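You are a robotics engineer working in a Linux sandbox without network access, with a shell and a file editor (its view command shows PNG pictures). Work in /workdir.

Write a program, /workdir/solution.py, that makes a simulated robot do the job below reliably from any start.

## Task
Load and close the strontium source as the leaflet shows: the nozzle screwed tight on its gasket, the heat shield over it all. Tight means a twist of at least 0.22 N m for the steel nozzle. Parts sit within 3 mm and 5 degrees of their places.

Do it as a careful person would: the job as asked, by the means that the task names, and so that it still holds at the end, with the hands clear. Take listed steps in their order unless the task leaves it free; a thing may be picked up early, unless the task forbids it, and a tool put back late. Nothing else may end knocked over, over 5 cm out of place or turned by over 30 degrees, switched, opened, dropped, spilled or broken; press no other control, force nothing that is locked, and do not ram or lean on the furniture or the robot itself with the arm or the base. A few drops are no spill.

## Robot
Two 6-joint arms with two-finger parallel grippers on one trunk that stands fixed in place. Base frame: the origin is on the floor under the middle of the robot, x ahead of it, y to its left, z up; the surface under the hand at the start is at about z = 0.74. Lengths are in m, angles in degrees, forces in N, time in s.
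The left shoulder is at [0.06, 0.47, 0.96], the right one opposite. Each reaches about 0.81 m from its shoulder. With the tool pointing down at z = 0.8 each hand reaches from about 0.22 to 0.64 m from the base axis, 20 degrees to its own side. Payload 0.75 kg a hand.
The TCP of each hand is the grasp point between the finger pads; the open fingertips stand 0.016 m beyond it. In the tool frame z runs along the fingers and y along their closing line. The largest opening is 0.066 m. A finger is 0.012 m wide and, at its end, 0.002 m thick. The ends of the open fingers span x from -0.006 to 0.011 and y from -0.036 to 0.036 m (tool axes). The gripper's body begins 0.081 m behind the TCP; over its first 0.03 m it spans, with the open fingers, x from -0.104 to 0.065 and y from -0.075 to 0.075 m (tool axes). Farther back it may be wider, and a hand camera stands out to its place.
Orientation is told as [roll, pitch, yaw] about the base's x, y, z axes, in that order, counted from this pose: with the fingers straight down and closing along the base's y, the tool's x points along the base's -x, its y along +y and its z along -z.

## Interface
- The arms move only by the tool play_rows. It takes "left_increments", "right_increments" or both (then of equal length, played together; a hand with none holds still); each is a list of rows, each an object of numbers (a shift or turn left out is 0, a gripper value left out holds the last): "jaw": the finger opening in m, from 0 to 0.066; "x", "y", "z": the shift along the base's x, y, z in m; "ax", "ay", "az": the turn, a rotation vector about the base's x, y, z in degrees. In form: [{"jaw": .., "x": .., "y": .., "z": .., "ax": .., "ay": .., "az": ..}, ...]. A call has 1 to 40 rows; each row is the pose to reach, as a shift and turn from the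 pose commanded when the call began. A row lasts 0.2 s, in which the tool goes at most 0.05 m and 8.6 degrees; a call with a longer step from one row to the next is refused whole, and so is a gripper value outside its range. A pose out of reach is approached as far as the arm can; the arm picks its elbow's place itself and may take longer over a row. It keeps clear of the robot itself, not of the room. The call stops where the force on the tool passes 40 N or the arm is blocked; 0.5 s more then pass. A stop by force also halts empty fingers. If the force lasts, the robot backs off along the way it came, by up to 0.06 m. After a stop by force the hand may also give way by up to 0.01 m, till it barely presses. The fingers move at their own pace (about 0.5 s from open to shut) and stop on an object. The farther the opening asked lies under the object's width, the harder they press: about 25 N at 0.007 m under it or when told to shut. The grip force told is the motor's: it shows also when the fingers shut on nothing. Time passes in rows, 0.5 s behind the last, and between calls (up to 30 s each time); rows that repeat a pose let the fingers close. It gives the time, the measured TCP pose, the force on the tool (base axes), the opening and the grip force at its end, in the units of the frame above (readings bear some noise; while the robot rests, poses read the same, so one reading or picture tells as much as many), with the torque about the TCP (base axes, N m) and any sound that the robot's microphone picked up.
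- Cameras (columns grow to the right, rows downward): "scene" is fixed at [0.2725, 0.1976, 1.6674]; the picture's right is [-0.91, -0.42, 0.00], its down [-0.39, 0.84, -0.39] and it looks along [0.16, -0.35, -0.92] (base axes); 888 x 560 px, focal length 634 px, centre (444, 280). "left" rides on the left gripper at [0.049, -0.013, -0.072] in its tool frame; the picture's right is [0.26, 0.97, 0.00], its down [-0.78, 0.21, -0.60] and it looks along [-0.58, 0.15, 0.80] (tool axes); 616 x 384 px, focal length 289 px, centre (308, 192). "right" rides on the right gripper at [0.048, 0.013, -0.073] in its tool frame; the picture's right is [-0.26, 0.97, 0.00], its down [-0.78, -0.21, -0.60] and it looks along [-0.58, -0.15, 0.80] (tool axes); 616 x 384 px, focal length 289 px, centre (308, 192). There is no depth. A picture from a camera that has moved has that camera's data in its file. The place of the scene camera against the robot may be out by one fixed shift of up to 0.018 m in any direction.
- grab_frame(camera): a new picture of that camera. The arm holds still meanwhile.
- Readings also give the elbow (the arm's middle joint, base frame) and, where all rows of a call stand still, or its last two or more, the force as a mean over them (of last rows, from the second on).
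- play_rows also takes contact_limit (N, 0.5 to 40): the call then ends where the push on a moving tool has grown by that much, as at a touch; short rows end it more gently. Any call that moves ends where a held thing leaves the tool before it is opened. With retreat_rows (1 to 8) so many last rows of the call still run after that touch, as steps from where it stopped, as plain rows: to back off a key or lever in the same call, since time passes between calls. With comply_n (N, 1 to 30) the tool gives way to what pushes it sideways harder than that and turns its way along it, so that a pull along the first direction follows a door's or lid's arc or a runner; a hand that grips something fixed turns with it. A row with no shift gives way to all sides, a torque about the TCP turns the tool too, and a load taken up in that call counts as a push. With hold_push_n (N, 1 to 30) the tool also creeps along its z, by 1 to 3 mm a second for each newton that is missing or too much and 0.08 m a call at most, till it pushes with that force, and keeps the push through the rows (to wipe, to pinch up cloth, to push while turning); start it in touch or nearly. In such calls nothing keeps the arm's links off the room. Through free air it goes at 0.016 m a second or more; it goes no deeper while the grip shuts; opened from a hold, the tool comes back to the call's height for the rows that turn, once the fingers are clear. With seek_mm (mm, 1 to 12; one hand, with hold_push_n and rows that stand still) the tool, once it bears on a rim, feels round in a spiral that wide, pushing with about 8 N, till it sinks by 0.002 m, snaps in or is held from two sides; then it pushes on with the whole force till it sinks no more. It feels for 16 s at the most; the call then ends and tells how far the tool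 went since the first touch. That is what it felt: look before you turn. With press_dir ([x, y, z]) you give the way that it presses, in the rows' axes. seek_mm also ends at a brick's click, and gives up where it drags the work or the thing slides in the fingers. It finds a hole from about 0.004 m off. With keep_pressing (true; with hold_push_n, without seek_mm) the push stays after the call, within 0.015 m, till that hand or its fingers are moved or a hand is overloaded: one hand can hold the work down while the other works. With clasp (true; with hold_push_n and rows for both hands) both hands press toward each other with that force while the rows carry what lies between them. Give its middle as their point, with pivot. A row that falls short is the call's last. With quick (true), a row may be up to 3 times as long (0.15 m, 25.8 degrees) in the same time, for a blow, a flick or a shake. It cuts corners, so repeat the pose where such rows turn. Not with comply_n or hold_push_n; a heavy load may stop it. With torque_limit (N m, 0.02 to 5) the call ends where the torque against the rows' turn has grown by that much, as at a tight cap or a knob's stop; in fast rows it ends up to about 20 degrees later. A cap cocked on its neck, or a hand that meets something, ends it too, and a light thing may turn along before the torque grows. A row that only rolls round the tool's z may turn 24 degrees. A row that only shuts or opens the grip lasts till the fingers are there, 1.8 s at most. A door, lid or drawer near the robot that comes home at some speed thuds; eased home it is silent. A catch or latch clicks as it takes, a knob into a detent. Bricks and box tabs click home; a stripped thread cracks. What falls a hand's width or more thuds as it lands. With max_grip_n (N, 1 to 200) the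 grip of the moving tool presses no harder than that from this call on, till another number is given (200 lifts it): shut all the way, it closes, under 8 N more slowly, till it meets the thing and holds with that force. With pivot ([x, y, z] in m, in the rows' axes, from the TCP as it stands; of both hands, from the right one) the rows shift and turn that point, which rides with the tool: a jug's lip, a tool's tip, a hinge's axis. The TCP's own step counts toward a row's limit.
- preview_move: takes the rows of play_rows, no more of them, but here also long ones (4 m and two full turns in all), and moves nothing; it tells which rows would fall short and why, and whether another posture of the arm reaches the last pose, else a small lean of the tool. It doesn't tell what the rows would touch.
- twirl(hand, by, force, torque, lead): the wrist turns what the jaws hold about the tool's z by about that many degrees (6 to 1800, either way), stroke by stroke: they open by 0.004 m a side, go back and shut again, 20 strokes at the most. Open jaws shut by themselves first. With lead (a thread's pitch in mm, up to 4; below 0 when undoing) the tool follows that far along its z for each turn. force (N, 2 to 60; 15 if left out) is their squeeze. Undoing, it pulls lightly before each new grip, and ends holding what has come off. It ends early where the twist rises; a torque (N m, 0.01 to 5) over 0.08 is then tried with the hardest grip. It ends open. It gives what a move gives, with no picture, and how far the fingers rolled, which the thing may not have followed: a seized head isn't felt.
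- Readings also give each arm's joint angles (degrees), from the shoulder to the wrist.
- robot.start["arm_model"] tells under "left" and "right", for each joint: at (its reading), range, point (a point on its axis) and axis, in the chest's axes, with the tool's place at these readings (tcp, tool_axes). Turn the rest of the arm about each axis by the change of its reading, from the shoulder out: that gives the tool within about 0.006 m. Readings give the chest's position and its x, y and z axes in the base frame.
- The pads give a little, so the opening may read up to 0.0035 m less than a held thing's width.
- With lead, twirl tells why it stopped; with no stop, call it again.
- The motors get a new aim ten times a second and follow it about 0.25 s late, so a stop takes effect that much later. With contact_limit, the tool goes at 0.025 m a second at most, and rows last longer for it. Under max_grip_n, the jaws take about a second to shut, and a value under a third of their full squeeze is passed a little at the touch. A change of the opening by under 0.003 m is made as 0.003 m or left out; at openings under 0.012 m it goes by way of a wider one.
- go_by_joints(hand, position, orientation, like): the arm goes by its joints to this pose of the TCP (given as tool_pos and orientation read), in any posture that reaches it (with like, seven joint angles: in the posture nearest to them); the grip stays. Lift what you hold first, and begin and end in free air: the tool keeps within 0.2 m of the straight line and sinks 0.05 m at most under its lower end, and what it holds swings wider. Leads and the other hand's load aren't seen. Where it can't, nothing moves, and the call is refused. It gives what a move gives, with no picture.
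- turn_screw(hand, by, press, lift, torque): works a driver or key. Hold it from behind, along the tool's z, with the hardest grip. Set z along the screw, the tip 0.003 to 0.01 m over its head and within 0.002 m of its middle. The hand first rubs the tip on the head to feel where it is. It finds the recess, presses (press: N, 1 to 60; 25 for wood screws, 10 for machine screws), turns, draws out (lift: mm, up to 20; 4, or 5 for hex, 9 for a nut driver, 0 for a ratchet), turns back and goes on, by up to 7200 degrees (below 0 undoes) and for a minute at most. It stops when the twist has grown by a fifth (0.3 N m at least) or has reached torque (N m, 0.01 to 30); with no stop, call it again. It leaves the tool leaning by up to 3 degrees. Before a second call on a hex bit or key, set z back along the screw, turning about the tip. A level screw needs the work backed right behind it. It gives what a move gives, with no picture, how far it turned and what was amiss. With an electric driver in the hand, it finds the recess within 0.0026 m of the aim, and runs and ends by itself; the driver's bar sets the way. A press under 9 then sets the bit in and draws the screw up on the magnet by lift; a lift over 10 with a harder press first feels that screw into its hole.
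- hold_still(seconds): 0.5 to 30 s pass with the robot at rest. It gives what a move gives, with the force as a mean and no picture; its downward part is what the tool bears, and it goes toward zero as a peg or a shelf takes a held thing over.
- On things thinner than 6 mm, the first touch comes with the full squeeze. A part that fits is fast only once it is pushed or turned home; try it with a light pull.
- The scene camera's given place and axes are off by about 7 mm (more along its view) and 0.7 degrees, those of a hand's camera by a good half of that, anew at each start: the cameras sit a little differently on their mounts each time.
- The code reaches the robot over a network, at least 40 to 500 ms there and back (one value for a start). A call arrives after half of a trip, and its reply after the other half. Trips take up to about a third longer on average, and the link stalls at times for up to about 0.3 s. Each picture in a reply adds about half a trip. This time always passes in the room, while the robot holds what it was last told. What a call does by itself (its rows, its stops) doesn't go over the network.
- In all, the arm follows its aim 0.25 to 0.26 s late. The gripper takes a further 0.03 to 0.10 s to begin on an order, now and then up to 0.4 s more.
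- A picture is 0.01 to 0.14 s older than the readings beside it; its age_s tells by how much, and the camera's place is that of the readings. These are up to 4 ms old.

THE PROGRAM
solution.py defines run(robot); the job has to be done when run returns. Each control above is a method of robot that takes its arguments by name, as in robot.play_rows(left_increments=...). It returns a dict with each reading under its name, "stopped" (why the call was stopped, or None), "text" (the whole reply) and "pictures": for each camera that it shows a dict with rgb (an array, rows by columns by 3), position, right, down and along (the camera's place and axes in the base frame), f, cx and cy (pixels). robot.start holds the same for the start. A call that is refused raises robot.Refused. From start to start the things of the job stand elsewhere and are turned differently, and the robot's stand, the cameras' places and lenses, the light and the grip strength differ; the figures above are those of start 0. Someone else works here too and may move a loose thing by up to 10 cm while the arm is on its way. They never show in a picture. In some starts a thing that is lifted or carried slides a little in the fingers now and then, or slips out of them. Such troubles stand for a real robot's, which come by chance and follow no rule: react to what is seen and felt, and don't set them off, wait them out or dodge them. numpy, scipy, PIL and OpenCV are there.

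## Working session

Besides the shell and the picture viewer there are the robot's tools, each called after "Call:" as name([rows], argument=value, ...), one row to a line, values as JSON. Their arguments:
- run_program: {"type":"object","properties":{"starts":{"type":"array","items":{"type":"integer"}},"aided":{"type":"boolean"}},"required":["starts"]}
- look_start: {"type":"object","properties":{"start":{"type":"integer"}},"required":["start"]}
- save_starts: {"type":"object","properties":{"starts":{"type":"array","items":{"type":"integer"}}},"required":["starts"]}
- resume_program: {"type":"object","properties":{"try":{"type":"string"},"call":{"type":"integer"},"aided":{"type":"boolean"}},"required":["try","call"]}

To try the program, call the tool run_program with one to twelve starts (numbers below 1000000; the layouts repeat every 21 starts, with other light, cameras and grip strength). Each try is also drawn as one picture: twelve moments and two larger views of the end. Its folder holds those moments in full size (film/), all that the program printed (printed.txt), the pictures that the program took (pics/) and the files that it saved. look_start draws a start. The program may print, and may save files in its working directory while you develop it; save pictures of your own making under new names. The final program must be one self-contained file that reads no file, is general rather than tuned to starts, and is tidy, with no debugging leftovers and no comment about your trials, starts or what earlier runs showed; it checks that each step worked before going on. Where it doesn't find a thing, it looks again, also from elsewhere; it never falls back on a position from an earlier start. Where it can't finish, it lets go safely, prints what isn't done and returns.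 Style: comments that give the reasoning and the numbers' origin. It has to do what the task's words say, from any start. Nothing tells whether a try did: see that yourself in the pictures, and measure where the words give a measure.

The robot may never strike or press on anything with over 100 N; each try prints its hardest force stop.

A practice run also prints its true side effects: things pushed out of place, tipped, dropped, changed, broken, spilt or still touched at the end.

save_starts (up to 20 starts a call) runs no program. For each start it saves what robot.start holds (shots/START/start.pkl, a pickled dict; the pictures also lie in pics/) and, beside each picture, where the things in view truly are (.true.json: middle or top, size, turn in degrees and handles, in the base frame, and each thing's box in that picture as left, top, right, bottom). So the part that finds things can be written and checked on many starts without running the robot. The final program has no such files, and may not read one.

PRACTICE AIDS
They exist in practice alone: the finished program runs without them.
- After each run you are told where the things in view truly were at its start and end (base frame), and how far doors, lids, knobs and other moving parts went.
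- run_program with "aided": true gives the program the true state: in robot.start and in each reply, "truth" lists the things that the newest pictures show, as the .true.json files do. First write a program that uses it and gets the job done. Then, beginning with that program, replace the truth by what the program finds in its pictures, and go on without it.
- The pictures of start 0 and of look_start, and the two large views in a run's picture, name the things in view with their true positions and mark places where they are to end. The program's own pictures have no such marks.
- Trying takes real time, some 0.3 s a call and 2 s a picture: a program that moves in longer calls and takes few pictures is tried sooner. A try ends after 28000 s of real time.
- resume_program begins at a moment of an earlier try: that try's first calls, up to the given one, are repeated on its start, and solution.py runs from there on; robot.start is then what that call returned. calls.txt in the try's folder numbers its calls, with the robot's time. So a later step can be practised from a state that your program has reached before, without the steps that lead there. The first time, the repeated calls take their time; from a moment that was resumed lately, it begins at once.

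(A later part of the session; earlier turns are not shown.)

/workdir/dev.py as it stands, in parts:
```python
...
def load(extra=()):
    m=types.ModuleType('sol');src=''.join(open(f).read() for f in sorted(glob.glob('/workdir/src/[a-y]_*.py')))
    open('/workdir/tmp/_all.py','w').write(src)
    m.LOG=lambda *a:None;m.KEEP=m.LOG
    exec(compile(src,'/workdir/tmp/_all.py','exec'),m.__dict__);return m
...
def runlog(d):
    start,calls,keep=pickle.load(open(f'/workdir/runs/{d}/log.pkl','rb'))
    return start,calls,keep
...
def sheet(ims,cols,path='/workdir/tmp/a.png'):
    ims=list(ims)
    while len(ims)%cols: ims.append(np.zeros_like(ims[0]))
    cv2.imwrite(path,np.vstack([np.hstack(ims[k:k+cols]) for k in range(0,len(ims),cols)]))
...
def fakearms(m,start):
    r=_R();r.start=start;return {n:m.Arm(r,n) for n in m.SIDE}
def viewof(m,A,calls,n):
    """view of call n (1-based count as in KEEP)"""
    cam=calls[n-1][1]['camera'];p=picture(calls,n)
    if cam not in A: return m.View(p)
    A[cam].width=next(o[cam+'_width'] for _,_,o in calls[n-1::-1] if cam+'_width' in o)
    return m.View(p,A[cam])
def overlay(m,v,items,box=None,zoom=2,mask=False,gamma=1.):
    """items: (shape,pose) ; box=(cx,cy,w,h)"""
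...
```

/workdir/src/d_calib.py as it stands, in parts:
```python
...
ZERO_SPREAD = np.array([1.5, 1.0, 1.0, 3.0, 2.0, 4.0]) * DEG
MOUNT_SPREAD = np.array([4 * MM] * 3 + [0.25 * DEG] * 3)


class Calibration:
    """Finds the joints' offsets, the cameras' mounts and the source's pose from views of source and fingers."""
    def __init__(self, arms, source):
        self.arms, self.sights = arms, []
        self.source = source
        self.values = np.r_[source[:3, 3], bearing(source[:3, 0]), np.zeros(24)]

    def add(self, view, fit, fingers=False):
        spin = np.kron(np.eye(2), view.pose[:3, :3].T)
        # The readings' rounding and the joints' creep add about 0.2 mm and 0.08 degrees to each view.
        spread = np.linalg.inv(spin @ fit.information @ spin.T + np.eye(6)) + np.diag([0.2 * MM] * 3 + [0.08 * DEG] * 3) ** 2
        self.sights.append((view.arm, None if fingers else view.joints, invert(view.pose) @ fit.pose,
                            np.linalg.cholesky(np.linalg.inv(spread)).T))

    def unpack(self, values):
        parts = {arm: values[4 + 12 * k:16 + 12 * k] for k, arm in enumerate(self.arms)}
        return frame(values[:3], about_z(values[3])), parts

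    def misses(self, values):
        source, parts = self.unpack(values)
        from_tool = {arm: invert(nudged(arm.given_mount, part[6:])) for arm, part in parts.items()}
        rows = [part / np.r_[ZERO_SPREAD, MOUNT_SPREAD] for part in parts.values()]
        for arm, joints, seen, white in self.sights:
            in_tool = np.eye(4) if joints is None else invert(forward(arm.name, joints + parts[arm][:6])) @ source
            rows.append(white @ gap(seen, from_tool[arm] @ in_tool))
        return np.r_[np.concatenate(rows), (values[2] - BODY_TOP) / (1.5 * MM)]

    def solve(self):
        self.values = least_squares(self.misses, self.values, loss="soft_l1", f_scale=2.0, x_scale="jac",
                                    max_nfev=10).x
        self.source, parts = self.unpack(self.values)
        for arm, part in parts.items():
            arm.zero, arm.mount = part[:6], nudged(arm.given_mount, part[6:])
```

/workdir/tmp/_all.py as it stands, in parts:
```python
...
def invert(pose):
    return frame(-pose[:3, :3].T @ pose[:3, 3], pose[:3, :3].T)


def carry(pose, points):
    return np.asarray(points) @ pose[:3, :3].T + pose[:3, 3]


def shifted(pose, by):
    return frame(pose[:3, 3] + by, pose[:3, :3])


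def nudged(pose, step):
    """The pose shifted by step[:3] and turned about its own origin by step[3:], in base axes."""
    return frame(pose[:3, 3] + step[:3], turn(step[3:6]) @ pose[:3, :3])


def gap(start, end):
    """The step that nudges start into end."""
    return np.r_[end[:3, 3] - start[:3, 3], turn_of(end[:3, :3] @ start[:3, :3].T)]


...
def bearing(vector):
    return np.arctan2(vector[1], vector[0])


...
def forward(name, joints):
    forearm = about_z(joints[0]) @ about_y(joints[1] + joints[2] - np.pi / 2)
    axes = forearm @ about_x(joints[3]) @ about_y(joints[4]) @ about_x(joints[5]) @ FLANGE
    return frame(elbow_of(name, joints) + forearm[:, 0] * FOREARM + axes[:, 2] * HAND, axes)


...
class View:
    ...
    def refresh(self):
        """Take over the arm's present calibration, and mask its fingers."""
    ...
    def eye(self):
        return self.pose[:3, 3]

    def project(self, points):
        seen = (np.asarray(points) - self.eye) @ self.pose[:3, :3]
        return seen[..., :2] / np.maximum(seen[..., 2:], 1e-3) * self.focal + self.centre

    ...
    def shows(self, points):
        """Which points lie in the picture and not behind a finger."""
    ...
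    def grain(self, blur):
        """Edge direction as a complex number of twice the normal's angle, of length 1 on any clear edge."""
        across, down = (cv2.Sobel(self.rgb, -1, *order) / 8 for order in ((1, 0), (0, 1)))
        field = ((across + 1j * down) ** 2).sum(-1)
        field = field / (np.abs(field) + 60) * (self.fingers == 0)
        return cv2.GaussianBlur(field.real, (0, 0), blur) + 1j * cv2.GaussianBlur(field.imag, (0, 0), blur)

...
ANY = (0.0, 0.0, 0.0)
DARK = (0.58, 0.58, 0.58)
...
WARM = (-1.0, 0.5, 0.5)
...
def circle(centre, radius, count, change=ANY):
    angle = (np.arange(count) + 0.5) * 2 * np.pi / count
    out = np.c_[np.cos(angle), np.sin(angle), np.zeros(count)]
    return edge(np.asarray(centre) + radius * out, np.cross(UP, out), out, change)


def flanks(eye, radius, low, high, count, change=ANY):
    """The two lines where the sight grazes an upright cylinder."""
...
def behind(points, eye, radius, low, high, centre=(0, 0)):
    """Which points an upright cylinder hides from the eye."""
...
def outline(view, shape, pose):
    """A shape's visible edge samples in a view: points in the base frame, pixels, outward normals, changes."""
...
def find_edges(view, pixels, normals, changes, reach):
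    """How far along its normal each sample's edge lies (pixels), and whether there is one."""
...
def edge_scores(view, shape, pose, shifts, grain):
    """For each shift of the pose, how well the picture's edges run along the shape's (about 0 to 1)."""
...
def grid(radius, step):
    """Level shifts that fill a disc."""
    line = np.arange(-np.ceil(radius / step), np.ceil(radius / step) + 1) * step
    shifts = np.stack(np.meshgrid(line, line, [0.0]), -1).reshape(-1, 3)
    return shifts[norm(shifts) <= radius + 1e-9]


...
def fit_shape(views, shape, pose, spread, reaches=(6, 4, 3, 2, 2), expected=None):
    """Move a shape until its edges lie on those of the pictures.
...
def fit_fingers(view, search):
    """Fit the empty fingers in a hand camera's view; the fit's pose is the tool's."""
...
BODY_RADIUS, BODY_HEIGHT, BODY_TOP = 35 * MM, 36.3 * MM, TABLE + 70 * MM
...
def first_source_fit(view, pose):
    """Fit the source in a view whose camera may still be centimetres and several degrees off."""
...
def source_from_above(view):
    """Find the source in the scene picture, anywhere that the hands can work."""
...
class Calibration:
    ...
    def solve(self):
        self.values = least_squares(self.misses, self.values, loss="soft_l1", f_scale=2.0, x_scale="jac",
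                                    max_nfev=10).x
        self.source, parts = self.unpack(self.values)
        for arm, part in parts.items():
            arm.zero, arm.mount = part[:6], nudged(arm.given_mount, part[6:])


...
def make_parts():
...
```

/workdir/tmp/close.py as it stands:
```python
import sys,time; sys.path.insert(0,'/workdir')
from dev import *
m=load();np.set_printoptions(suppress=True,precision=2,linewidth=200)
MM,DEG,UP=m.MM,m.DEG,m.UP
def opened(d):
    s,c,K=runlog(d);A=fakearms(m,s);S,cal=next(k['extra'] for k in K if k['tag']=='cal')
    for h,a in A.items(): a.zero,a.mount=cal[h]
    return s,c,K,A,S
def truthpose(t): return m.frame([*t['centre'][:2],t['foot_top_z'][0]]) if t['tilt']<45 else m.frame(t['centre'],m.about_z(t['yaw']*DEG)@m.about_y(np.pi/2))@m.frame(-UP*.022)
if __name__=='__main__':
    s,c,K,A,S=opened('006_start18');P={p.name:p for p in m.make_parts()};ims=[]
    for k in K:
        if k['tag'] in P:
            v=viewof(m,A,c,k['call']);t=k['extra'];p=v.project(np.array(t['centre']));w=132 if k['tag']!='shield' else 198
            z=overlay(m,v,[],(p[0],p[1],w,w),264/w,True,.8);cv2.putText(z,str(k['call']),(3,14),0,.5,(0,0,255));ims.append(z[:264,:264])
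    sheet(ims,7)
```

View /workdir/start0/pics/000_scene.png

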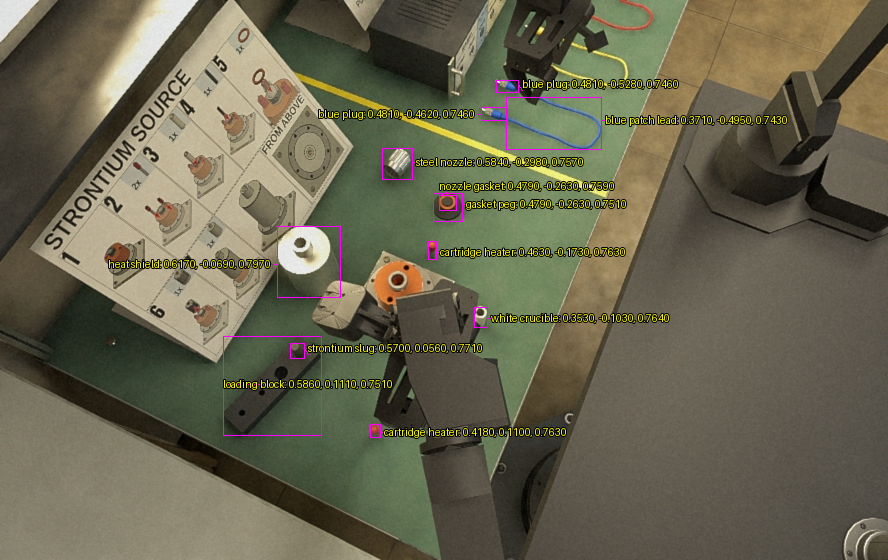

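```bash
cd /workdir; ls runs tmp; cat runs/006_start18/log.txt | head -60; python3 - <<'E'
import json
for i in (0,):
    T=json.load(open(f'shots/{i}/pics/000_scene.true.json'))
    for t in T['things']: print(t)
    print({k:v for k,v in T.items() if k!='things'})
E
```

```text
runs:
003_start2
004_start0
004_start2
005_start11
005_start14
005_start18
005_start2
006_start13
006_start18

tmp:
_all.py
a.png
ba.pkl
ba.py
ba2.py
cal005.pkl
close.py
col.py
fing.py
fing2.pkl
fing2.py
kin.py
lag.py
lead.py
lead2.py
lead3.py
lead4.py
log.pkl
log.txt
m0.png
m12.png
m18.png
m6.png
plot.py
recal.py
s0.png
settle.py
srcpos.py
surv.py
t1.py
t2.py
t3.py
[3] [0.54  0.128 0.81 ] [0.876 0.158 0.74 ]
[5] left fingers 0.94 source 0.85 [-25.65 -23.38   6.81  -4.78   2.13  -2.52]
[7] left fingers 1.00 source 0.81 [ 2.78  5.24 -2.92 -2.84  1.74 -3.2 ]
[9] left fingers 0.95 source 0.91 [ 1.41  0.47  0.74 -0.26 -0.5   0.24]
[11] left fingers 0.99 source 0.84 [-0.63 -0.83  0.12 -0.35  0.47 -0.21]
[13] left fingers 0.95 source 0.78 [-0.09 -0.06 -0.03  0.07 -0.3  -0.19]
[15] left fingers 0.95 source 0.87 [ 0.33  0.16  0.09  0.02 -0.02 -0.04]
[18] right fingers 0.85 source 0.93 [ -9.41 -14.42   8.53   4.23   3.02  -5.12]
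[20] right fingers 0.98 source 0.91 [ -4.14 -11.52  16.11   3.35  -1.23   0.41]
[22] right fingers 0.86 source 0.92 [-1.17  1.47  6.25  1.34 -1.67 -0.61]
[24] right fingers 0.98 source 0.88 [-0.84 -0.12  0.77  0.2   0.17  0.78]
[26] right fingers 0.92 source 0.84 [-0.25  0.51  0.1   0.25  0.24  0.34]
[28] right fingers 0.94 source 0.83 [-0.38 -0.82  0.27  0.18 -0.02  0.04]
[29] cal [0.5181 0.1159 0.8095] [array([-2.16,  0.61, -0.04,  5.63,  0.72, -5.28]), array([ 1.2 ,  0.65, -0.11, -3.04,  0.77, -3.64])]
[59] left hover [ 0.83  2.21  1.92  0.3   0.16 -0.03] [-36.  33.  78.  -6.  43.   5.]
[60]       settle [ 0.24 -0.6  -0.65  0.1  -0.28 -0.53]
[61]       settle [ 0.38 -0.57  0.55  0.11 -0.29 -0.52]
[62]       settle [-0.5   1.05  0.06  0.16  0.04 -0.19]
[63]       settle [ 0.69 -0.74  0.53 -0.25 -0.42 -0.15]
[64]       settle [-0.2  -0.04 -0.12 -0.12 -0.41 -0.11]
[65]    after look [-0.5   0.15 -0.15 -0.2  -0.35 -0.05]
[65]   step [1, 0, 0]
[65]       settle [ 0.75  0.01 -0.16 -0.2  -0.35 -0.05]
[66]       settle [-0.63 -0.36  0.38 -0.33  0.03 -0.  ]
[67]       settle [-0.08 -0.89  0.11 -0.47 -0.26  0.1 ]
[68]       settle [ 0.13  0.22  0.56 -0.12 -0.27 -0.14]
[68]   step [0, -1, 0]
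[68]       settle [-0.87 -0.78  0.56 -0.12 -0.27 -0.14]
[69]       settle [-0.27 -1.32 -0.02 -0.19 -0.48 -0.13]
[70]       settle [-0.01 -1.48  2.18 -0.11 -0.42 -0.08]
[71]       settle [-0.83 -0.46 -0.21 -0.06 -0.33 -0.11]
[72]       settle [-1.04 -0.27  0.1   0.01 -0.26 -0.09]
[73]   step [-1.5, 1, 0]
[73]       settle [-2.52  2.17 -1.    0.01 -0.37 -0.28]
[74]       settle [-0.42 -0.31  1.77 -0.37 -0.43 -0.28]
[75]       settle [ 0.66 -0.69  0.1   0.04 -0.12 -0.27]
[76]       settle [ 0.75 -0.69 -0.1   0.04 -0.12 -0.27]
[77]       settle [ 0.86 -0.79 -0.1   0.04 -0.12 -0.27]
[79]    down [ 0.15  0.33  1.02  0.27  0.09 -0.26]
[80]    down [ 0.25 -0.39  1.84  0.02 -0.25 -0.04]
[81]    down [ 0.19 -0.17 -0.68 -0.03 -0.32 -0.13]
[81]    friction [-1.65 -2.07  6.04  0.68 -0.78  0.18 -0.2  -1.66 -0.12 -0.24 -0.32  0.08  0.05  1.21  0.35  0.02  0.04  0.04]
[82] left hover [ 0.09 -0.45 -1.68  0.6  -0.07  0.1 ] [-43.  30.  87.  36.  35. -62.]
[83]       settle [ 0.87 -0.63  0.97 -0.31  0.02 -0.36]
[84]       settle [ 0.32  1.15  0.46 -0.36 -0.1   0.01]
[85]       settle [-0.01  1.35  0.26 -0.26 -0.01 -0.02]
[86]       settle [-0.11  1.36  0.36 -0.26 -0.01 -0.02]
[87]       settle [ 0.07  1.39  0.5  -0.29 -0.12  0.07]
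[89]    after look [ 0.15  1.32  0.21 -0.36 -0.03  0.13]
[89]   step [1, 0, 0]
[89]       settle [ 1.16  1.07  0.21 -0.36 -0.03  0.13]
[90]       settle [ 0.61  1.45  0.39 -0.27 -0.02  0.08]
[91]       settle [ 0.52  1.45  0.39 -0.27 -0.02  0.08]
[92]       settle [ 0.42  1.45  0.39 -0.27 -0.02  0.08]
[93]       settle [ 0.32  1.45  0.39 -0.27 -0.02  0.08]
[94]   step [0, -1, 0]
[94]       settle [-0.8   0.45  0.37 -0.27 -0.01 -0.03]
[95]       settle [-0.07  0.84  0.45 -0.36 -0.09 -0.  ]
[96]       settle [ 1.7  -1.98  1.71 -0.83 -0.56 -0.66]
[97]       settle [ 1.66 -1.4   1.41 -0.9  -0.46 -0.42]
{'name': 'cartridge heater', 'centre': [0.418, 0.11, 0.763], 'size': [0.012, 0.012, 0.047], 'yaw': -124.0, 'tilt': 0, 'foot_top_z': [0.74, 0.787], 'box': [370, 424, 380, 437]}
{'name': 'cartridge heater', 'centre': [0.463, -0.173, 0.763], 'size': [0.012, 0.012, 0.047], 'yaw': -116.0, 'tilt': 0, 'foot_top_z': [0.74, 0.787], 'box': [428, 241, 436, 259]}
{'name': 'white crucible', 'centre': [0.353, -0.103, 0.764], 'size': [0.018, 0.018, 0.047], 'yaw': 171.0, 'tilt': 0, 'foot_top_z': [0.74, 0.787], 'box': [474, 307, 487, 327]}
{'name': 'strontium slug', 'centre': [0.57, 0.056, 0.771], 'size': [0.012, 0.012, 0.054], 'yaw': -106.0, 'tilt': 0, 'foot_top_z': [0.744, 0.798], 'box': [290, 343, 304, 358]}
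{'name': 'nozzle gasket', 'centre': [0.479, -0.263, 0.759], 'size': [0.027, 0.027, 0.002], 'yaw': -57.0, 'tilt': 0, 'foot_top_z': [0.758, 0.76], 'box': [439, 195, 456, 210]}
{'name': 'heat shield', 'centre': [0.617, -0.069, 0.797], 'size': [0.076, 0.076, 0.115], 'yaw': -90.0, 'tilt': 0, 'foot_top_z': [0.74, 0.855], 'box': [277, 226, 340, 297]}
{'name': 'steel nozzle', 'centre': [0.584, -0.298, 0.757], 'size': [0.035, 0.035, 0.044], 'yaw': 81.0, 'tilt': 90, 'foot_top_z': [0.74, 0.775], 'box': [382, 148, 412, 179]}
{'name': 'loading block', 'centre': [0.586, 0.111, 0.751], 'size': [0.152, 0.042, 0.022], 'yaw': -106.0, 'tilt': 0, 'foot_top_z': [0.74, 0.762], 'box': [223, 336, 321, 435]}
{'name': 'gasket peg', 'centre': [0.479, -0.263, 0.751], 'size': [0.048, 0.048, 0.022], 'yaw': -57.0, 'tilt': 0, 'foot_top_z': [0.74, 0.762], 'box': [433, 193, 462, 221]}
{'name': 'blue plug', 'centre': [0.481, -0.462, 0.746], 'size': [0.013, 0.013, 0.048], 'yaw': -90.0, 'tilt': 90, 'foot_top_z': [0.74, 0.753], 'box': [481, 107, 507, 120]}
{'name': 'blue patch lead', 'centre': [0.371, -0.495, 0.743], 'corners': [[0.309, -0.466, 0.742], [0.306, -0.519, 0.742], [0.459, -0.528, 0.746], [0.459, -0.462, 0.746]], 'top_z': 0.747, 'box': [506, 97, 601, 149]}
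{'name': 'blue plug', 'centre': [0.481, -0.528, 0.746], 'size': [0.013, 0.013, 0.048], 'yaw': -90.0, 'tilt': 90, 'foot_top_z': [0.74, 0.753], 'box': [496, 80, 518, 92]}
{'time_s': 0.0}
```

```bash
cd /workdir; python3 tmp/close.py
```

```text
(no output)
```

View /workdir/tmp/a.png

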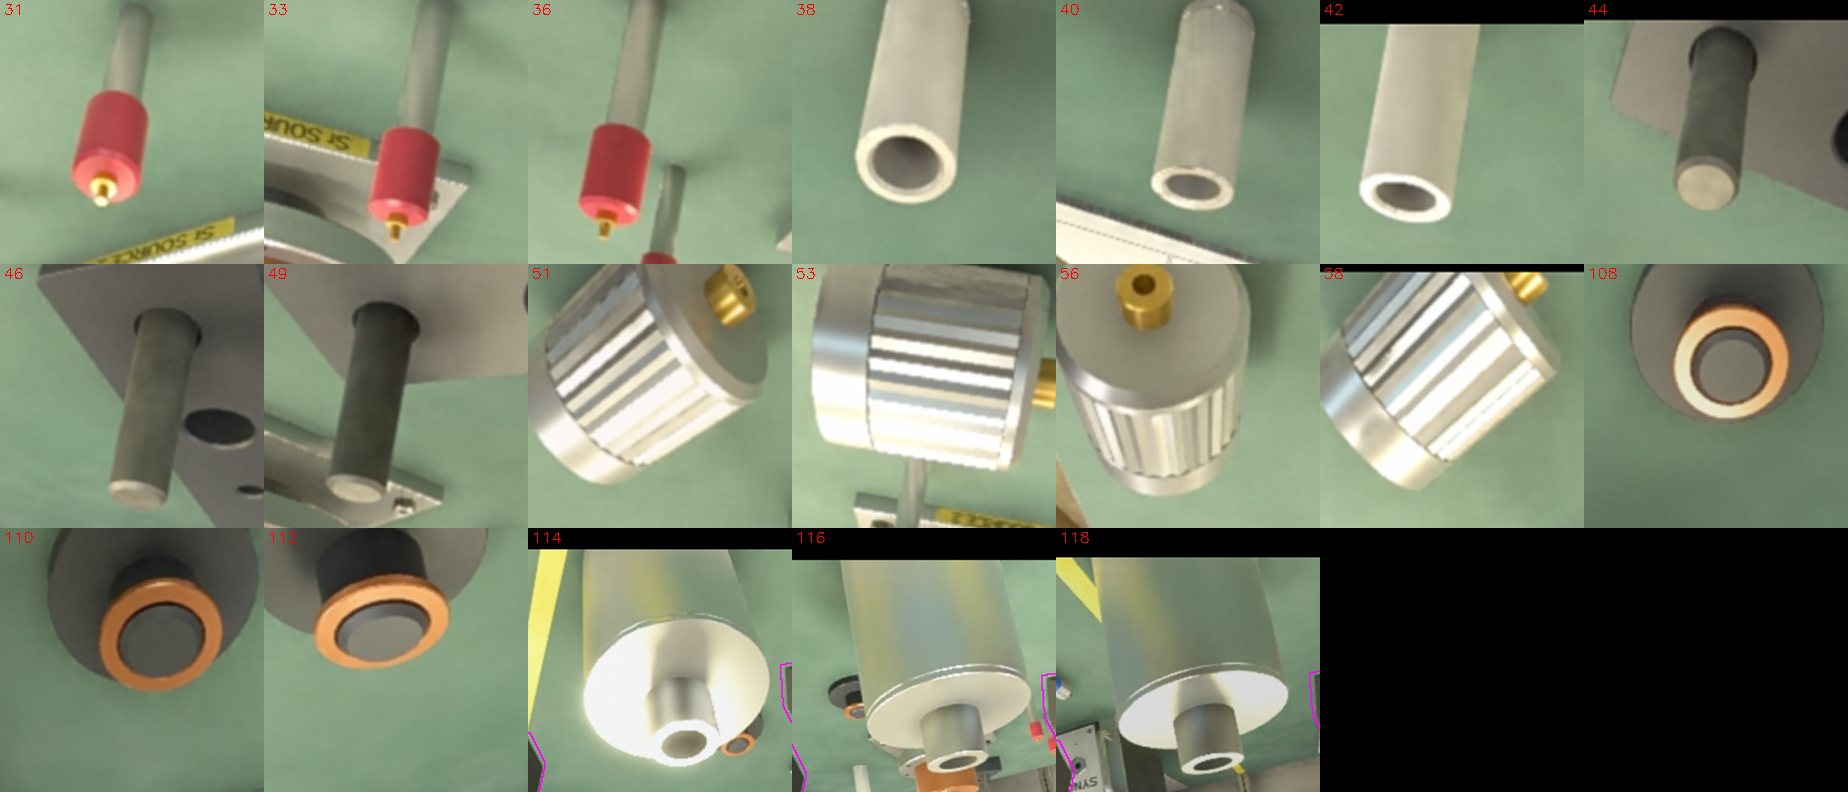

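```bash
cd /workdir; cat > tmp/dims.py <<'E'
import sys; sys.path.insert(0,'/workdir/tmp')
from close import *
def fitdims(views,pose,circles,flanks,solids,free_tilt=False,reaches=(5,4,3,2,2,1.5,1.5),zfree=False):
    """circles: list [h,r,change]; flanks: list [r,low,high,change]; solids(circles,flanks)->[(r,low,high)]"""
    circles=[list(c) for c in circles];flanks=[list(f) for f in flanks]
    nv=len(views);n=6+2*len(circles)+len(flanks)+3*nv;dv=np.zeros((nv,3))
    for reach in reaches:
        R=[];O=[];dots=[[] for v in views];ids=[]
        for iv,v in enumerate(views):
            P=m.shifted(pose,dv[iv]);eye=m.carry(m.invert(P),v.eye)
            els=[(m.circle(c[0]*MM*UP,c[1]*MM,40,c[2]),6+2*k,True) for k,c in enumerate(circles)]+[(m.flanks(eye,f[0]*MM,f[1]*MM,f[2]*MM,14,f[3]),6+2*len(circles)+k,False) for k,f in enumerate(flanks)]
            for rows,j,isc in els:
                if not len(rows):continue
                hid=np.any([m.behind(rows[:,:3],eye,r*MM-.15*MM,lo*MM+.05*MM,hi*MM-.05*MM) for r,lo,hi in solids(circles,flanks)],axis=0)
                rows=rows[~hid];rows=rows[v.shows(m.carry(P,rows[:,:3]))]
                if not len(rows):continue
                pts,px,nr,ch=m.outline(v,lambda e:rows,P)
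                off,found=m.find_edges(v,px,nr,ch,reach);dots[iv].append(px)
                pull=np.stack([((v.project(pts+s)-px)*nr).sum(1) for s in np.eye(3)*1e-5],1)/1e-5
                J=np.zeros((len(pts),n));J[:,:3]=pull*MM;J[:,3:6]=np.cross(pts-P[:3,3],pull)*DEG;J[:,n-3*nv+3*iv:n-3*nv+3*iv+3]=pull*MM
                out=rows[:,6:9]@P[:3,:3].T
                if isc: J[:,j]=pull@P[:3,2]*MM;J[:,j+1]=(pull*out).sum(1)*MM
                else: J[:,j]=(pull*out).sum(1)*MM
                R.append(J[found]);O.append(off[found]);ids+=[j]*found.sum()
        J=np.vstack(R);o=np.concatenate(O);ids=np.array(ids)
        pr=np.r_[5,5,5 if zfree else .001,[3 if free_tilt else .001]*3,[3]*(n-6-3*nv),[.3]*(3*nv)];st=np.zeros(n);aw=np.zeros(n);aw[n-3*nv:]=dv.ravel()/MM
        for sc in (reach,reach/2,reach/3,reach/4,reach/4):
            w=1/(1+((o-J@st)/sc)**2);H=J.T*w@J+np.diag(1/pr**2);st=np.linalg.solve(H,J.T*w@o-aw/pr**2)
        pose=m.nudged(pose,st[:6]*([MM]*3+[DEG]*3));dv+=st[n-3*nv:].reshape(-1,3)*MM
        for k,c in enumerate(circles):c[0]+=st[6+2*k];c[1]+=st[7+2*k]
        for k,f in enumerate(flanks):f[0]+=st[6+2*len(circles)+k]
    res=np.abs(o-J@st)
    print(' pose',pose[:3,3]/MM,pose[:3,2],'dv',(dv/MM).round(2).tolist())
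    for k,c in enumerate(circles):print('  circle h %.2f r %.2f n %d good %.2f'%(c[0],c[1],(ids==6+2*k).sum(),(res[ids==6+2*k]<.5).mean()))
    for k,f in enumerate(flanks):j=6+2*len(circles)+k;print('  flank r %.2f n %d good %.2f'%(f[0],(ids==j).sum(),(res[ids==j]<.5).mean()))
    ims=[]
    for v,d in zip(views,dots):
        d=np.vstack(d);c=(d.min(0)+d.max(0))/2;w=int((d.max(0)-d.min(0)).max()+16);zm=380/w
        z=overlay(m,v,[],(c[0],c[1],w,w),zm,False,.8);x0=np.array([int(c[0]-w/2),int(c[1]-w/2)])
        for p in d: cv2.circle(z,tuple(np.round((p+.5-x0)*zm-.5).astype(int).tolist()),1,(255,0,0),-1)
        ims.append(cv2.resize(z,(380,380)))
    return ims
if __name__=='__main__':
    s,c,K,A,S=opened('006_start18');P={p.name:p for p in m.make_parts()};ims=[];ANY,WARM,DARK,BR=m.ANY,m.WARM,m.DARK,m.BRIGHT
    def get(n):
        ks=[k for k in K if k['tag']==n];t=ks[0]['extra'];print(n,t['centre'],t['foot_top_z'],t['yaw']);return [viewof(m,A,c,k['call']) for k in ks],truthpose(t)
    V,p=get('second heater');ims+=fitdims(V,p,[(0,3.5,ANY),(27,6,WARM),(42,6,WARM),(47,1,ANY)],[(3.5,1,27,ANY),(6,28,41,WARM)],lambda c,f:[(f[0][0],c[0][0],c[1][0]),(min(f[1][0],c[1][1],c[2][1]),c[1][0],c[2][0])])
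    V,p=get('crucible');ims+=fitdims(V,p,[(0,8.5,BR),(47,9,ANY),(47,6.6,DARK)],[(9,1,46,ANY)],lambda c,f:[(min(f[0][0],c[0][1],c[1][1]),c[0][0],min(c[1][0],c[2][0]))])
    V,p=get('slug');ims+=fitdims(V,p,[(54,5,BR),(53,6,ANY),(18,6.7,DARK)],[(6,20,52,ANY)],lambda c,f:[(min(f[0][0],c[1][1]),0,c[1][0])])
    V,p=get('gasket');ims+=fitdims(V,p,[(2,13.5,WARM),(0,13.5,WARM),(2,9.5,(1,-.5,-.5)),(4,8,ANY),(-14,24,DARK)],[(11,-13,0,ANY)],lambda c,f:[(min(c[0][1],c[1][1]),c[1][0],min(c[0][0],c[2][0])),(8.5,0,3.5),(11,-14,0)])
    sheet(ims,6)
E
python3 tmp/dims.py
```

```text
second heater [0.4, 0.148, 0.763] [0.74, 0.787] 109.0
 pose [398.3  149.31 740.  ] [ 0. -0.  1.] dv [[0.11, 0.0, 0.07], [-0.06, 0.02, -0.07], [-0.05, -0.02, 0.0]]
  circle h -0.81 r 2.68 n 40 good 0.45
  circle h 23.64 r 2.93 n 22 good 0.68
  circle h 41.84 r 4.68 n 38 good 0.50
  circle h 49.52 r 0.00 n 40 good 0.90
  flank r 2.22 n 36 good 0.56
  flank r 4.55 n 17 good 0.88
crucible [0.645, 0.148, 0.764] [0.74, 0.787] -156.0
 pose [643.74 147.97 740.  ] [0. 0. 1.] dv [[0.02, -0.1, 0.04], [-0.07, 0.08, -0.04], [0.05, 0.01, -0.0]]
  circle h -6.87 r 7.59 n 29 good 0.55
  circle h 48.86 r 8.53 n 32 good 0.59
  circle h 48.90 r 9.10 n 23 good 0.48
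  flank r 7.33 n 33 good 0.76
slug [0.496, 0.277, 0.771] [0.744, 0.798] -124.0
 pose [492.68 277.29 744.  ] [0. 0. 1.] dv [[-0.18, -0.0, -0.16], [0.04, -0.03, 0.07], [0.14, 0.03, 0.08]]
  circle h 55.22 r 5.63 n 27 good 0.74
  circle h 53.80 r 7.10 n 52 good 0.38
  circle h 20.04 r 6.33 n 16 good 0.56
  flank r 6.07 n 37 good 0.84
gasket [0.554, -0.034, 0.759] [0.758, 0.76] -67.0
 pose [549.77 -33.95 758.  ] [ 0. -0.  1.] dv [[0.0, -0.08, -0.02], [-0.13, -0.07, -0.1], [0.13, 0.16, 0.11]]
  circle h -2.36 r 12.70 n 29 good 0.38
  circle h -2.67 r 12.59 n 13 good 0.46
  circle h 0.96 r 9.10 n 6 good 0.50
  circle h 3.99 r 7.57 n 43 good 0.44
  circle h -17.87 r 22.91 n 23 good 0.43
  flank r 11.47 n 19 good 0.58
```

View /workdir/tmp/a.png

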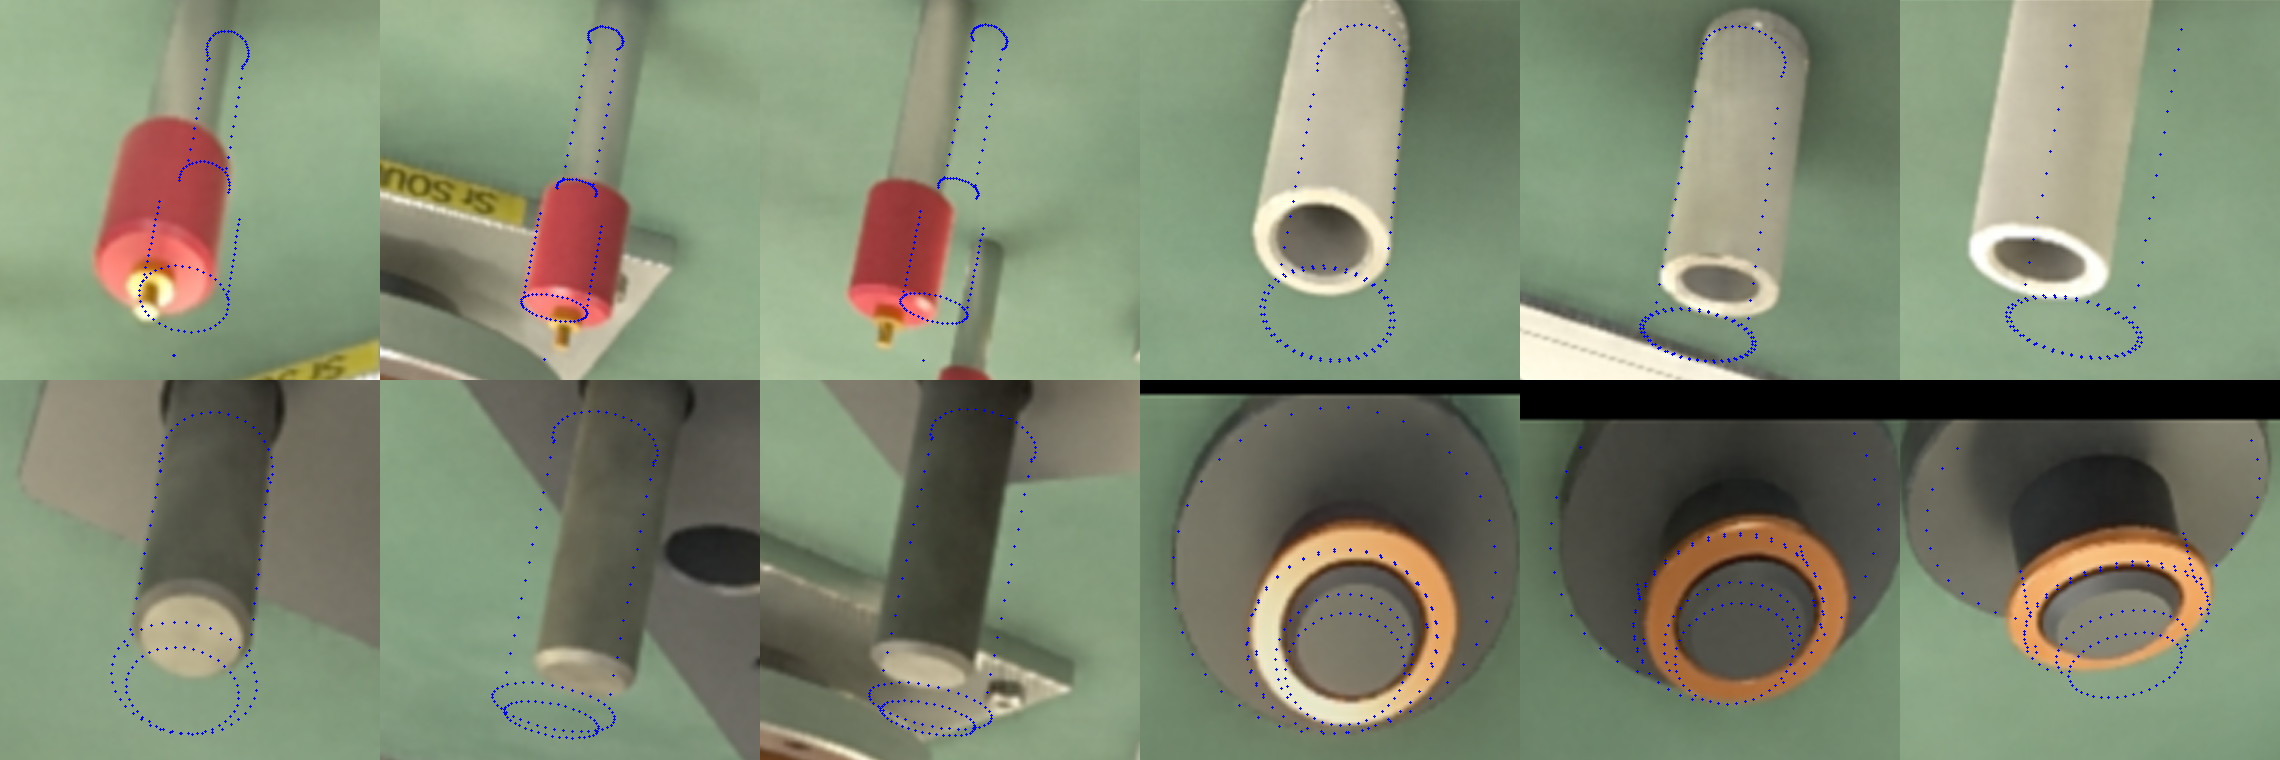

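```bash
cd /workdir; cat > tmp/tri.py <<'E'
import sys; sys.path.insert(0,'/workdir/tmp')
from close import *
def search(V,part,p,R=.012):
    sh=np.vstack([m.grid(R,1*MM)+UP*z*MM for z in range(-8,9)])
    sc=sum(m.edge_scores(v,part.shape,p,sh,v.grain(1.5)) for v in V)
    return m.shifted(p,sh[sc.argmax()]),sc.max()/len(V)
if __name__=='__main__':
    s,c,K,A,S=opened('006_start18');P={p.name:p for p in m.make_parts()};print(S[:3,3])
    for n in ('second heater','crucible','slug','gasket','shield'):
        ks=[k for k in K if k['tag']==n];t=ks[0]['extra'];V=[viewof(m,A,c,k['call']) for k in ks];p=truthpose(t)
        q,sc=search(V,P[n],p);f=m.fit_shape(V,P[n].shape,q,[.005]*3+[.001]*3,(4,3,2,2))
        print(n,ks[0]['arm'],t['centre'],(q-p)[:3,3]/MM,round(sc,2),(f.pose-p)[:3,3]/MM,round(f.share,2))
E
python3 tmp/tri.py
```

```text
[0.52 0.12 0.81]
second heater left [0.4, 0.148, 0.763] [-8.  2.  2.] 0.49 [-7.93  2.32  1.99] 0.64
crucible left [0.645, 0.148, 0.764] [-8.  0. -5.] 0.61 [-7.73 -0.02 -4.67] 0.73
slug left [0.496, 0.277, 0.771] [-6.  1. -4.] 0.3 [-6.3   1.37 -4.16] 0.51
gasket right [0.554, -0.034, 0.759] [-6.  1. -5.] 0.75 [-6.32  0.63 -4.73] 0.6
shield right [0.465, -0.143, 0.797] [-5.  1. -4.] 0.45 [-5.16  1.   -4.11] 0.36
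```

```bash
cd /workdir; python3 - <<'E'
import re
s=open('src/d_calib.py').read()
s=s.replace('''        self.values = np.r_[source[:3, 3], bearing(source[:3, 0]), np.zeros(24)]
''','''        self.values = np.r_[source[:2, 3], BODY_TOP, bearing(source[:3, 0]), np.zeros(24)]
        self.expected = self.values.copy()
''')
a=s.index("    def misses(self, values):")
s=s[:a]+'''    def misses(self, values):
        source, parts = self.unpack(values)
        from_tool = {arm: invert(nudged(arm.given_mount, part[6:])) for arm, part in parts.items()}
        rows = []
        for arm, joints, seen, white in self.sights:
            in_tool = np.eye(4) if joints is None else invert(forward(arm.name, joints + parts[arm][:6])) @ source
            rows.append(white @ gap(seen, from_tool[arm] @ in_tool))
        return np.concatenate(rows)

    def solve(self):
        """Gauss-Newton steps, in which views that disagree with the rest count less and less."""
        prior = np.diag(np.r_[SOURCE_SPREAD, ZERO_SPREAD, MOUNT_SPREAD, ZERO_SPREAD, MOUNT_SPREAD] ** -2.0)
        for tolerance in (1e3, 30, 6, 3, 3):
            miss = self.misses(self.values)
            slope = np.array([self.misses(self.values + step) - miss for step in np.eye(28) * 1e-6]).T / 1e-6
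            weight = 1 / (1 + (miss / tolerance) ** 2)
            self.values = self.values - np.linalg.solve(slope.T * weight @ slope + prior,
                                                        slope.T * weight @ miss + prior @ (self.values - self.expected))
        self.source, parts = self.unpack(self.values)
        for arm, part in parts.items():
            arm.zero, arm.mount = part[:6], nudged(arm.given_mount, part[6:])
'''
s=s.replace('''MOUNT_SPREAD = np.array([4 * MM] * 3 + [0.25 * DEG] * 3)
''','''MOUNT_SPREAD = np.array([4 * MM] * 3 + [0.25 * DEG] * 3)
# The source's height is known; the scene camera tells its place and turn only roughly.
SOURCE_SPREAD = np.array([0.03, 0.03, 0.5 * MM, 10 * DEG])
''')
open('src/d_calib.py','w').write(s)
E
cat > tmp/recal2.py <<'E'
import sys; sys.path.insert(0,'/workdir/tmp')
from tri import *
def recal(d,top,sig,verbose=False):
    s,c,K=runlog(d);A=fakearms(m,s);m.BODY_TOP=top;m.SOURCE_SPREAD[2]=sig
    sv=viewof(m,A,c,3);src,_=m.source_from_above(sv);cal=m.Calibration(list(A.values()),src);loc=set()
    end=next((k['call'] for k in K if k['tag']=='cal'),len(c))
    for n in range(4,end+1):
        if c[n-1][0]!='grab_frame':continue
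        v=viewof(m,A,c,n);f=m.fit_fingers(v,v.arm.name not in loc)
        if f.share>.6: loc.add(v.arm.name);cal.add(v,f,True);cal.solve();v.refresh()
        fit=m.fit_shape([v],m.source_shape,cal.source,[5*MM]*3+[2*DEG]*3,(8,6,4,3,2,2))
        if fit.share<.7: fit=m.first_source_fit(v,cal.source)
        if verbose:print(n,v.arm.name,round(f.share,2),round(fit.share,2),m.gap(cal.source,fit.pose)/([MM]*3+[DEG]*3))
        if fit.share>.6: cal.add(v,fit);cal.solve()
    print(d,top,sig,'src',cal.source[:3,3]/MM,[(a.zero/DEG) for a in A.values()],'chi',np.sqrt((cal.misses(cal.values)**2).mean()))
    return s,c,K,A,cal
if __name__=='__main__':
  for top,sig in ((.81,.02),(.815,.0005)):
    t0=time.time();s,c,K,A,cal=recal('006_start18',top,sig);P={p.name:p for p in m.make_parts()};print(time.time()-t0)
    for n in ('second heater','crucible','slug','gasket','shield'):
        ks=[k for k in K if k['tag']==n];t=ks[0]['extra'];V=[viewof(m,A,c,k['call']) for k in ks];p=truthpose(t)
        q,sc=search(V,P[n],p);f=m.fit_shape(V,P[n].shape,q,[.005]*3+[.001]*3,(4,3,2,2))
        print(n,ks[0]['arm'],round(sc,2),(f.pose-p)[:3,3]/MM,round(f.share,2))
  recal('006_start13',.815,.0005,True)
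E
python3 tmp/recal2.py
```

```text
006_start18 0.81 0.02 src [518.11 115.98 809.06] [array([-2.16,  0.67, -0.04,  5.64,  0.71, -5.28]), array([ 1.2 ,  0.7 , -0.13, -3.04,  0.76, -3.62])] chi 0.6341958936723239
7.552705526351929
second heater left 0.47 [-7.97  2.4   1.6 ] 0.64
crucible left 0.63 [-7.78  0.07 -5.24] 0.71
slug left 0.29 [-6.34  1.43 -4.55] 0.52
gasket right 0.73 [-6.34  0.63 -5.16] 0.6
shield right 0.45 [-5.02  1.02 -4.49] 0.37
006_start18 0.815 0.0005 src [517.82 115.37 814.22] [array([-2.22,  0.13, -0.03,  5.62,  0.89, -5.25]), array([ 1.21,  0.07,  0.22, -3.11,  0.87, -3.57])] chi 0.7180424410827234
8.063994407653809
second heater left 0.5 [-7.31  1.16  5.64] 0.67
crucible left 0.64 [-7.32 -1.    0.71] 0.75
slug left 0.3 [-5.58  0.61 -0.28] 0.47
gasket right 0.73 [-6.19  0.54 -0.17] 0.54
shield right 0.44 [-6.75 -0.5  -0.37] 0.41
5 left 0.98 0.91 [  4.15 -27.96   0.94  -1.37  -0.98  -1.32]
7 left 0.98 0.87 [ 0.8   0.06  0.15  0.4  -0.17  0.04]
9 left 1.0 0.92 [-0.78 -0.3  -0.5  -0.43  0.25 -0.04]
11 left 0.94 0.94 [-0.98 -1.18 -0.37 -0.47 -0.04 -0.26]
13 left 0.96 0.84 [ 0.17  0.61 -0.12  0.26  0.02  0.14]
15 left 0.95 0.86 [ 0.48 -0.62  1.28 -0.14 -0.   -0.05]
17 left 0.98 0.9 [-0.2   0.   -0.19 -0.26 -0.06 -0.08]
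19 left 0.98 0.84 [ 0.03  0.15 -0.02 -0.01 -0.13  0.04]
21 left 1.0 0.93 [-0.05  0.27 -0.08 -0.42 -0.28  0.1 ]
23 left 0.98 0.89 [-0.   -0.42  0.02 -0.5  -0.3  -0.06]
25 left 0.99 0.84 [-0.01  0.06  0.11  0.07 -0.04 -0.  ]
27 left 0.99 0.82 [ 0.01 -0.1   0.66 -0.09 -0.06  0.04]
006_start13 0.815 0.0005 src [473.56  17.84 814.06] [array([ 0.29,  0.12, -0.13,  0.16,  1.07, -0.92]), array([0., 0., 0., 0., 0., 0.])] chi 0.6081967890361366
```

```bash
cd /workdir; cat > tmp/dims2.py <<'E'
import sys; sys.path.insert(0,'/workdir/tmp')
from dims import *
from recal2 import recal
import os,pickle
if not os.path.exists('tmp/cal18.pkl'):
    s,c,K,A,cal=recal('006_start18',.815,.0005);pickle.dump((cal.source,{n:(a.zero,a.mount) for n,a in A.items()}),open('tmp/cal18.pkl','wb'))
s,c,K,A,S=opened('006_start18');S,cal=pickle.load(open('tmp/cal18.pkl','rb'))
for h,a in A.items(): a.zero,a.mount=cal[h]
ims=[];ANY,WARM,DARK,BR=m.ANY,m.WARM,m.DARK,m.BRIGHT
def get(n,d):
    ks=[k for k in K if k['tag']==n];t=ks[0]['extra'];print(n,t['centre'],t['foot_top_z'],t['yaw']);return [viewof(m,A,c,k['call']) for k in ks],m.shifted(truthpose(t),np.array(d)*MM)
if __name__=='__main__':
    V,p=get('second heater',(-7.3,1.2,0));ims+=fitdims(V,p,[(0,3.5,ANY),(28,6,WARM),(43,6,WARM),(48,.8,ANY)],[(3.7,1,27,ANY),(6,29,41,WARM)],lambda c,f:[(f[0][0],c[0][0],c[1][0]),(min(f[1][0],c[1][1],c[2][1]),c[1][0],c[2][0])])
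    V,p=get('crucible',(-7.3,-1,0));ims+=fitdims(V,p,[(0,8.5,BR),(47.5,9,ANY),(47.5,6.6,DARK)],[(9,1,46,ANY)],lambda c,f:[(min(f[0][0],c[0][1],c[1][1]),c[0][0],min(c[1][0],c[2][0]))],reaches=(3,2,2,1.5,1.5))
    V,p=get('slug',(-5.6,.6,0));ims+=fitdims(V,p,[(54,5,BR),(53,6,ANY),(18,6.7,DARK)],[(6,20,52,ANY)],lambda c,f:[(min(f[0][0],c[1][1]),0,c[1][0])],reaches=(3,2,2,1.5,1.5))
    V,p=get('gasket',(-6.2,.5,0));ims+=fitdims(V,p,[(2,13.5,WARM),(0,13.5,WARM),(2,9.5,(1,-.5,-.5)),(4,8,ANY),(-14,24,DARK)],[(11,-13,0,ANY)],lambda c,f:[(min(c[0][1],c[1][1]),c[1][0],min(c[0][0],c[2][0])),(8.5,0,3.5),(11,-14,0)],reaches=(3,2,2,1.5,1.5))
    sheet(ims,6)
E
python3 tmp/dims2.py
```

```text
006_start18 0.815 0.0005 src [517.82 115.37 814.22] [array([-2.22,  0.13, -0.03,  5.62,  0.89, -5.25]), array([ 1.21,  0.07,  0.22, -3.11,  0.87, -3.57])] chi 0.7180424410827234
second heater [0.4, 0.148, 0.763] [0.74, 0.787] 109.0
 pose [392.81 149.45 740.  ] [0. 0. 1.] dv [[-0.46, -0.06, -0.22], [0.32, -0.13, 0.9], [0.14, 0.19, -0.68]]
  circle h -0.67 r 2.89 n 0 good nan
  circle h 33.30 r 6.11 n 55 good 0.80
  circle h 42.91 r 6.14 n 42 good 0.52
  circle h 48.20 r 0.00 n 118 good 0.88
  flank r 3.79 n 83 good 0.42
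  flank r 5.99 n 75 good 0.89
crucible [0.645, 0.148, 0.764] [0.74, 0.787] -156.0
 pose [637.7  147.14 740.  ] [0. 0. 1.] dv [[-0.15, -0.01, -0.15], [0.19, -0.07, 0.25], [-0.04, 0.08, -0.1]]
  circle h 1.57 r 9.10 n 31 good 0.87
  circle h 47.77 r 9.07 n 120 good 0.85
  circle h 47.16 r 6.02 n 119 good 0.83
  flank r 9.08 n 78 good 0.82
slug [0.496, 0.277, 0.771] [0.744, 0.798] -124.0
 pose [490.4 277.6 744. ] [0. 0. 1.] dv [[-0.22, -0.09, -0.13], [-0.07, 0.07, -0.01], [0.28, 0.03, 0.14]]
  circle h 54.70 r 4.91 n 101 good 0.83
  circle h 53.74 r 5.92 n 120 good 0.61
  circle h 18.54 r 7.13 n 83 good 0.72
  flank r 5.82 n 83 good 0.81
gasket [0.554, -0.034, 0.759] [0.758, 0.76] -67.0
 pose [547.86 -33.32 758.  ] [-0.  0.  1.] dv [[0.0, -0.22, -0.03], [-0.19, -0.08, -0.25], [0.19, 0.3, 0.28]]
  circle h 1.31 r 13.76 n 111 good 0.72
  circle h -0.27 r 13.30 n 59 good 0.69
  circle h 1.70 r 9.51 n 92 good 0.84
  circle h 3.83 r 7.62 n 109 good 0.88
  circle h -13.37 r 24.60 n 67 good 0.72
  flank r 11.00 n 19 good 0.95/workdir/tmp/dims.py:34: RuntimeWarning: Mean of empty slice.
  for k,c in enumerate(circles):print('  circle h %.2f r %.2f n %d good %.2f'%(c[0],c[1],(ids==6+2*k).sum(),(res[ids==6+2*k]<.5).mean()))
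numpy/_core/_methods.py:144: RuntimeWarning: invalid value encountered in scalar divide
  ret = ret.dtype.type(ret / rcount)
```

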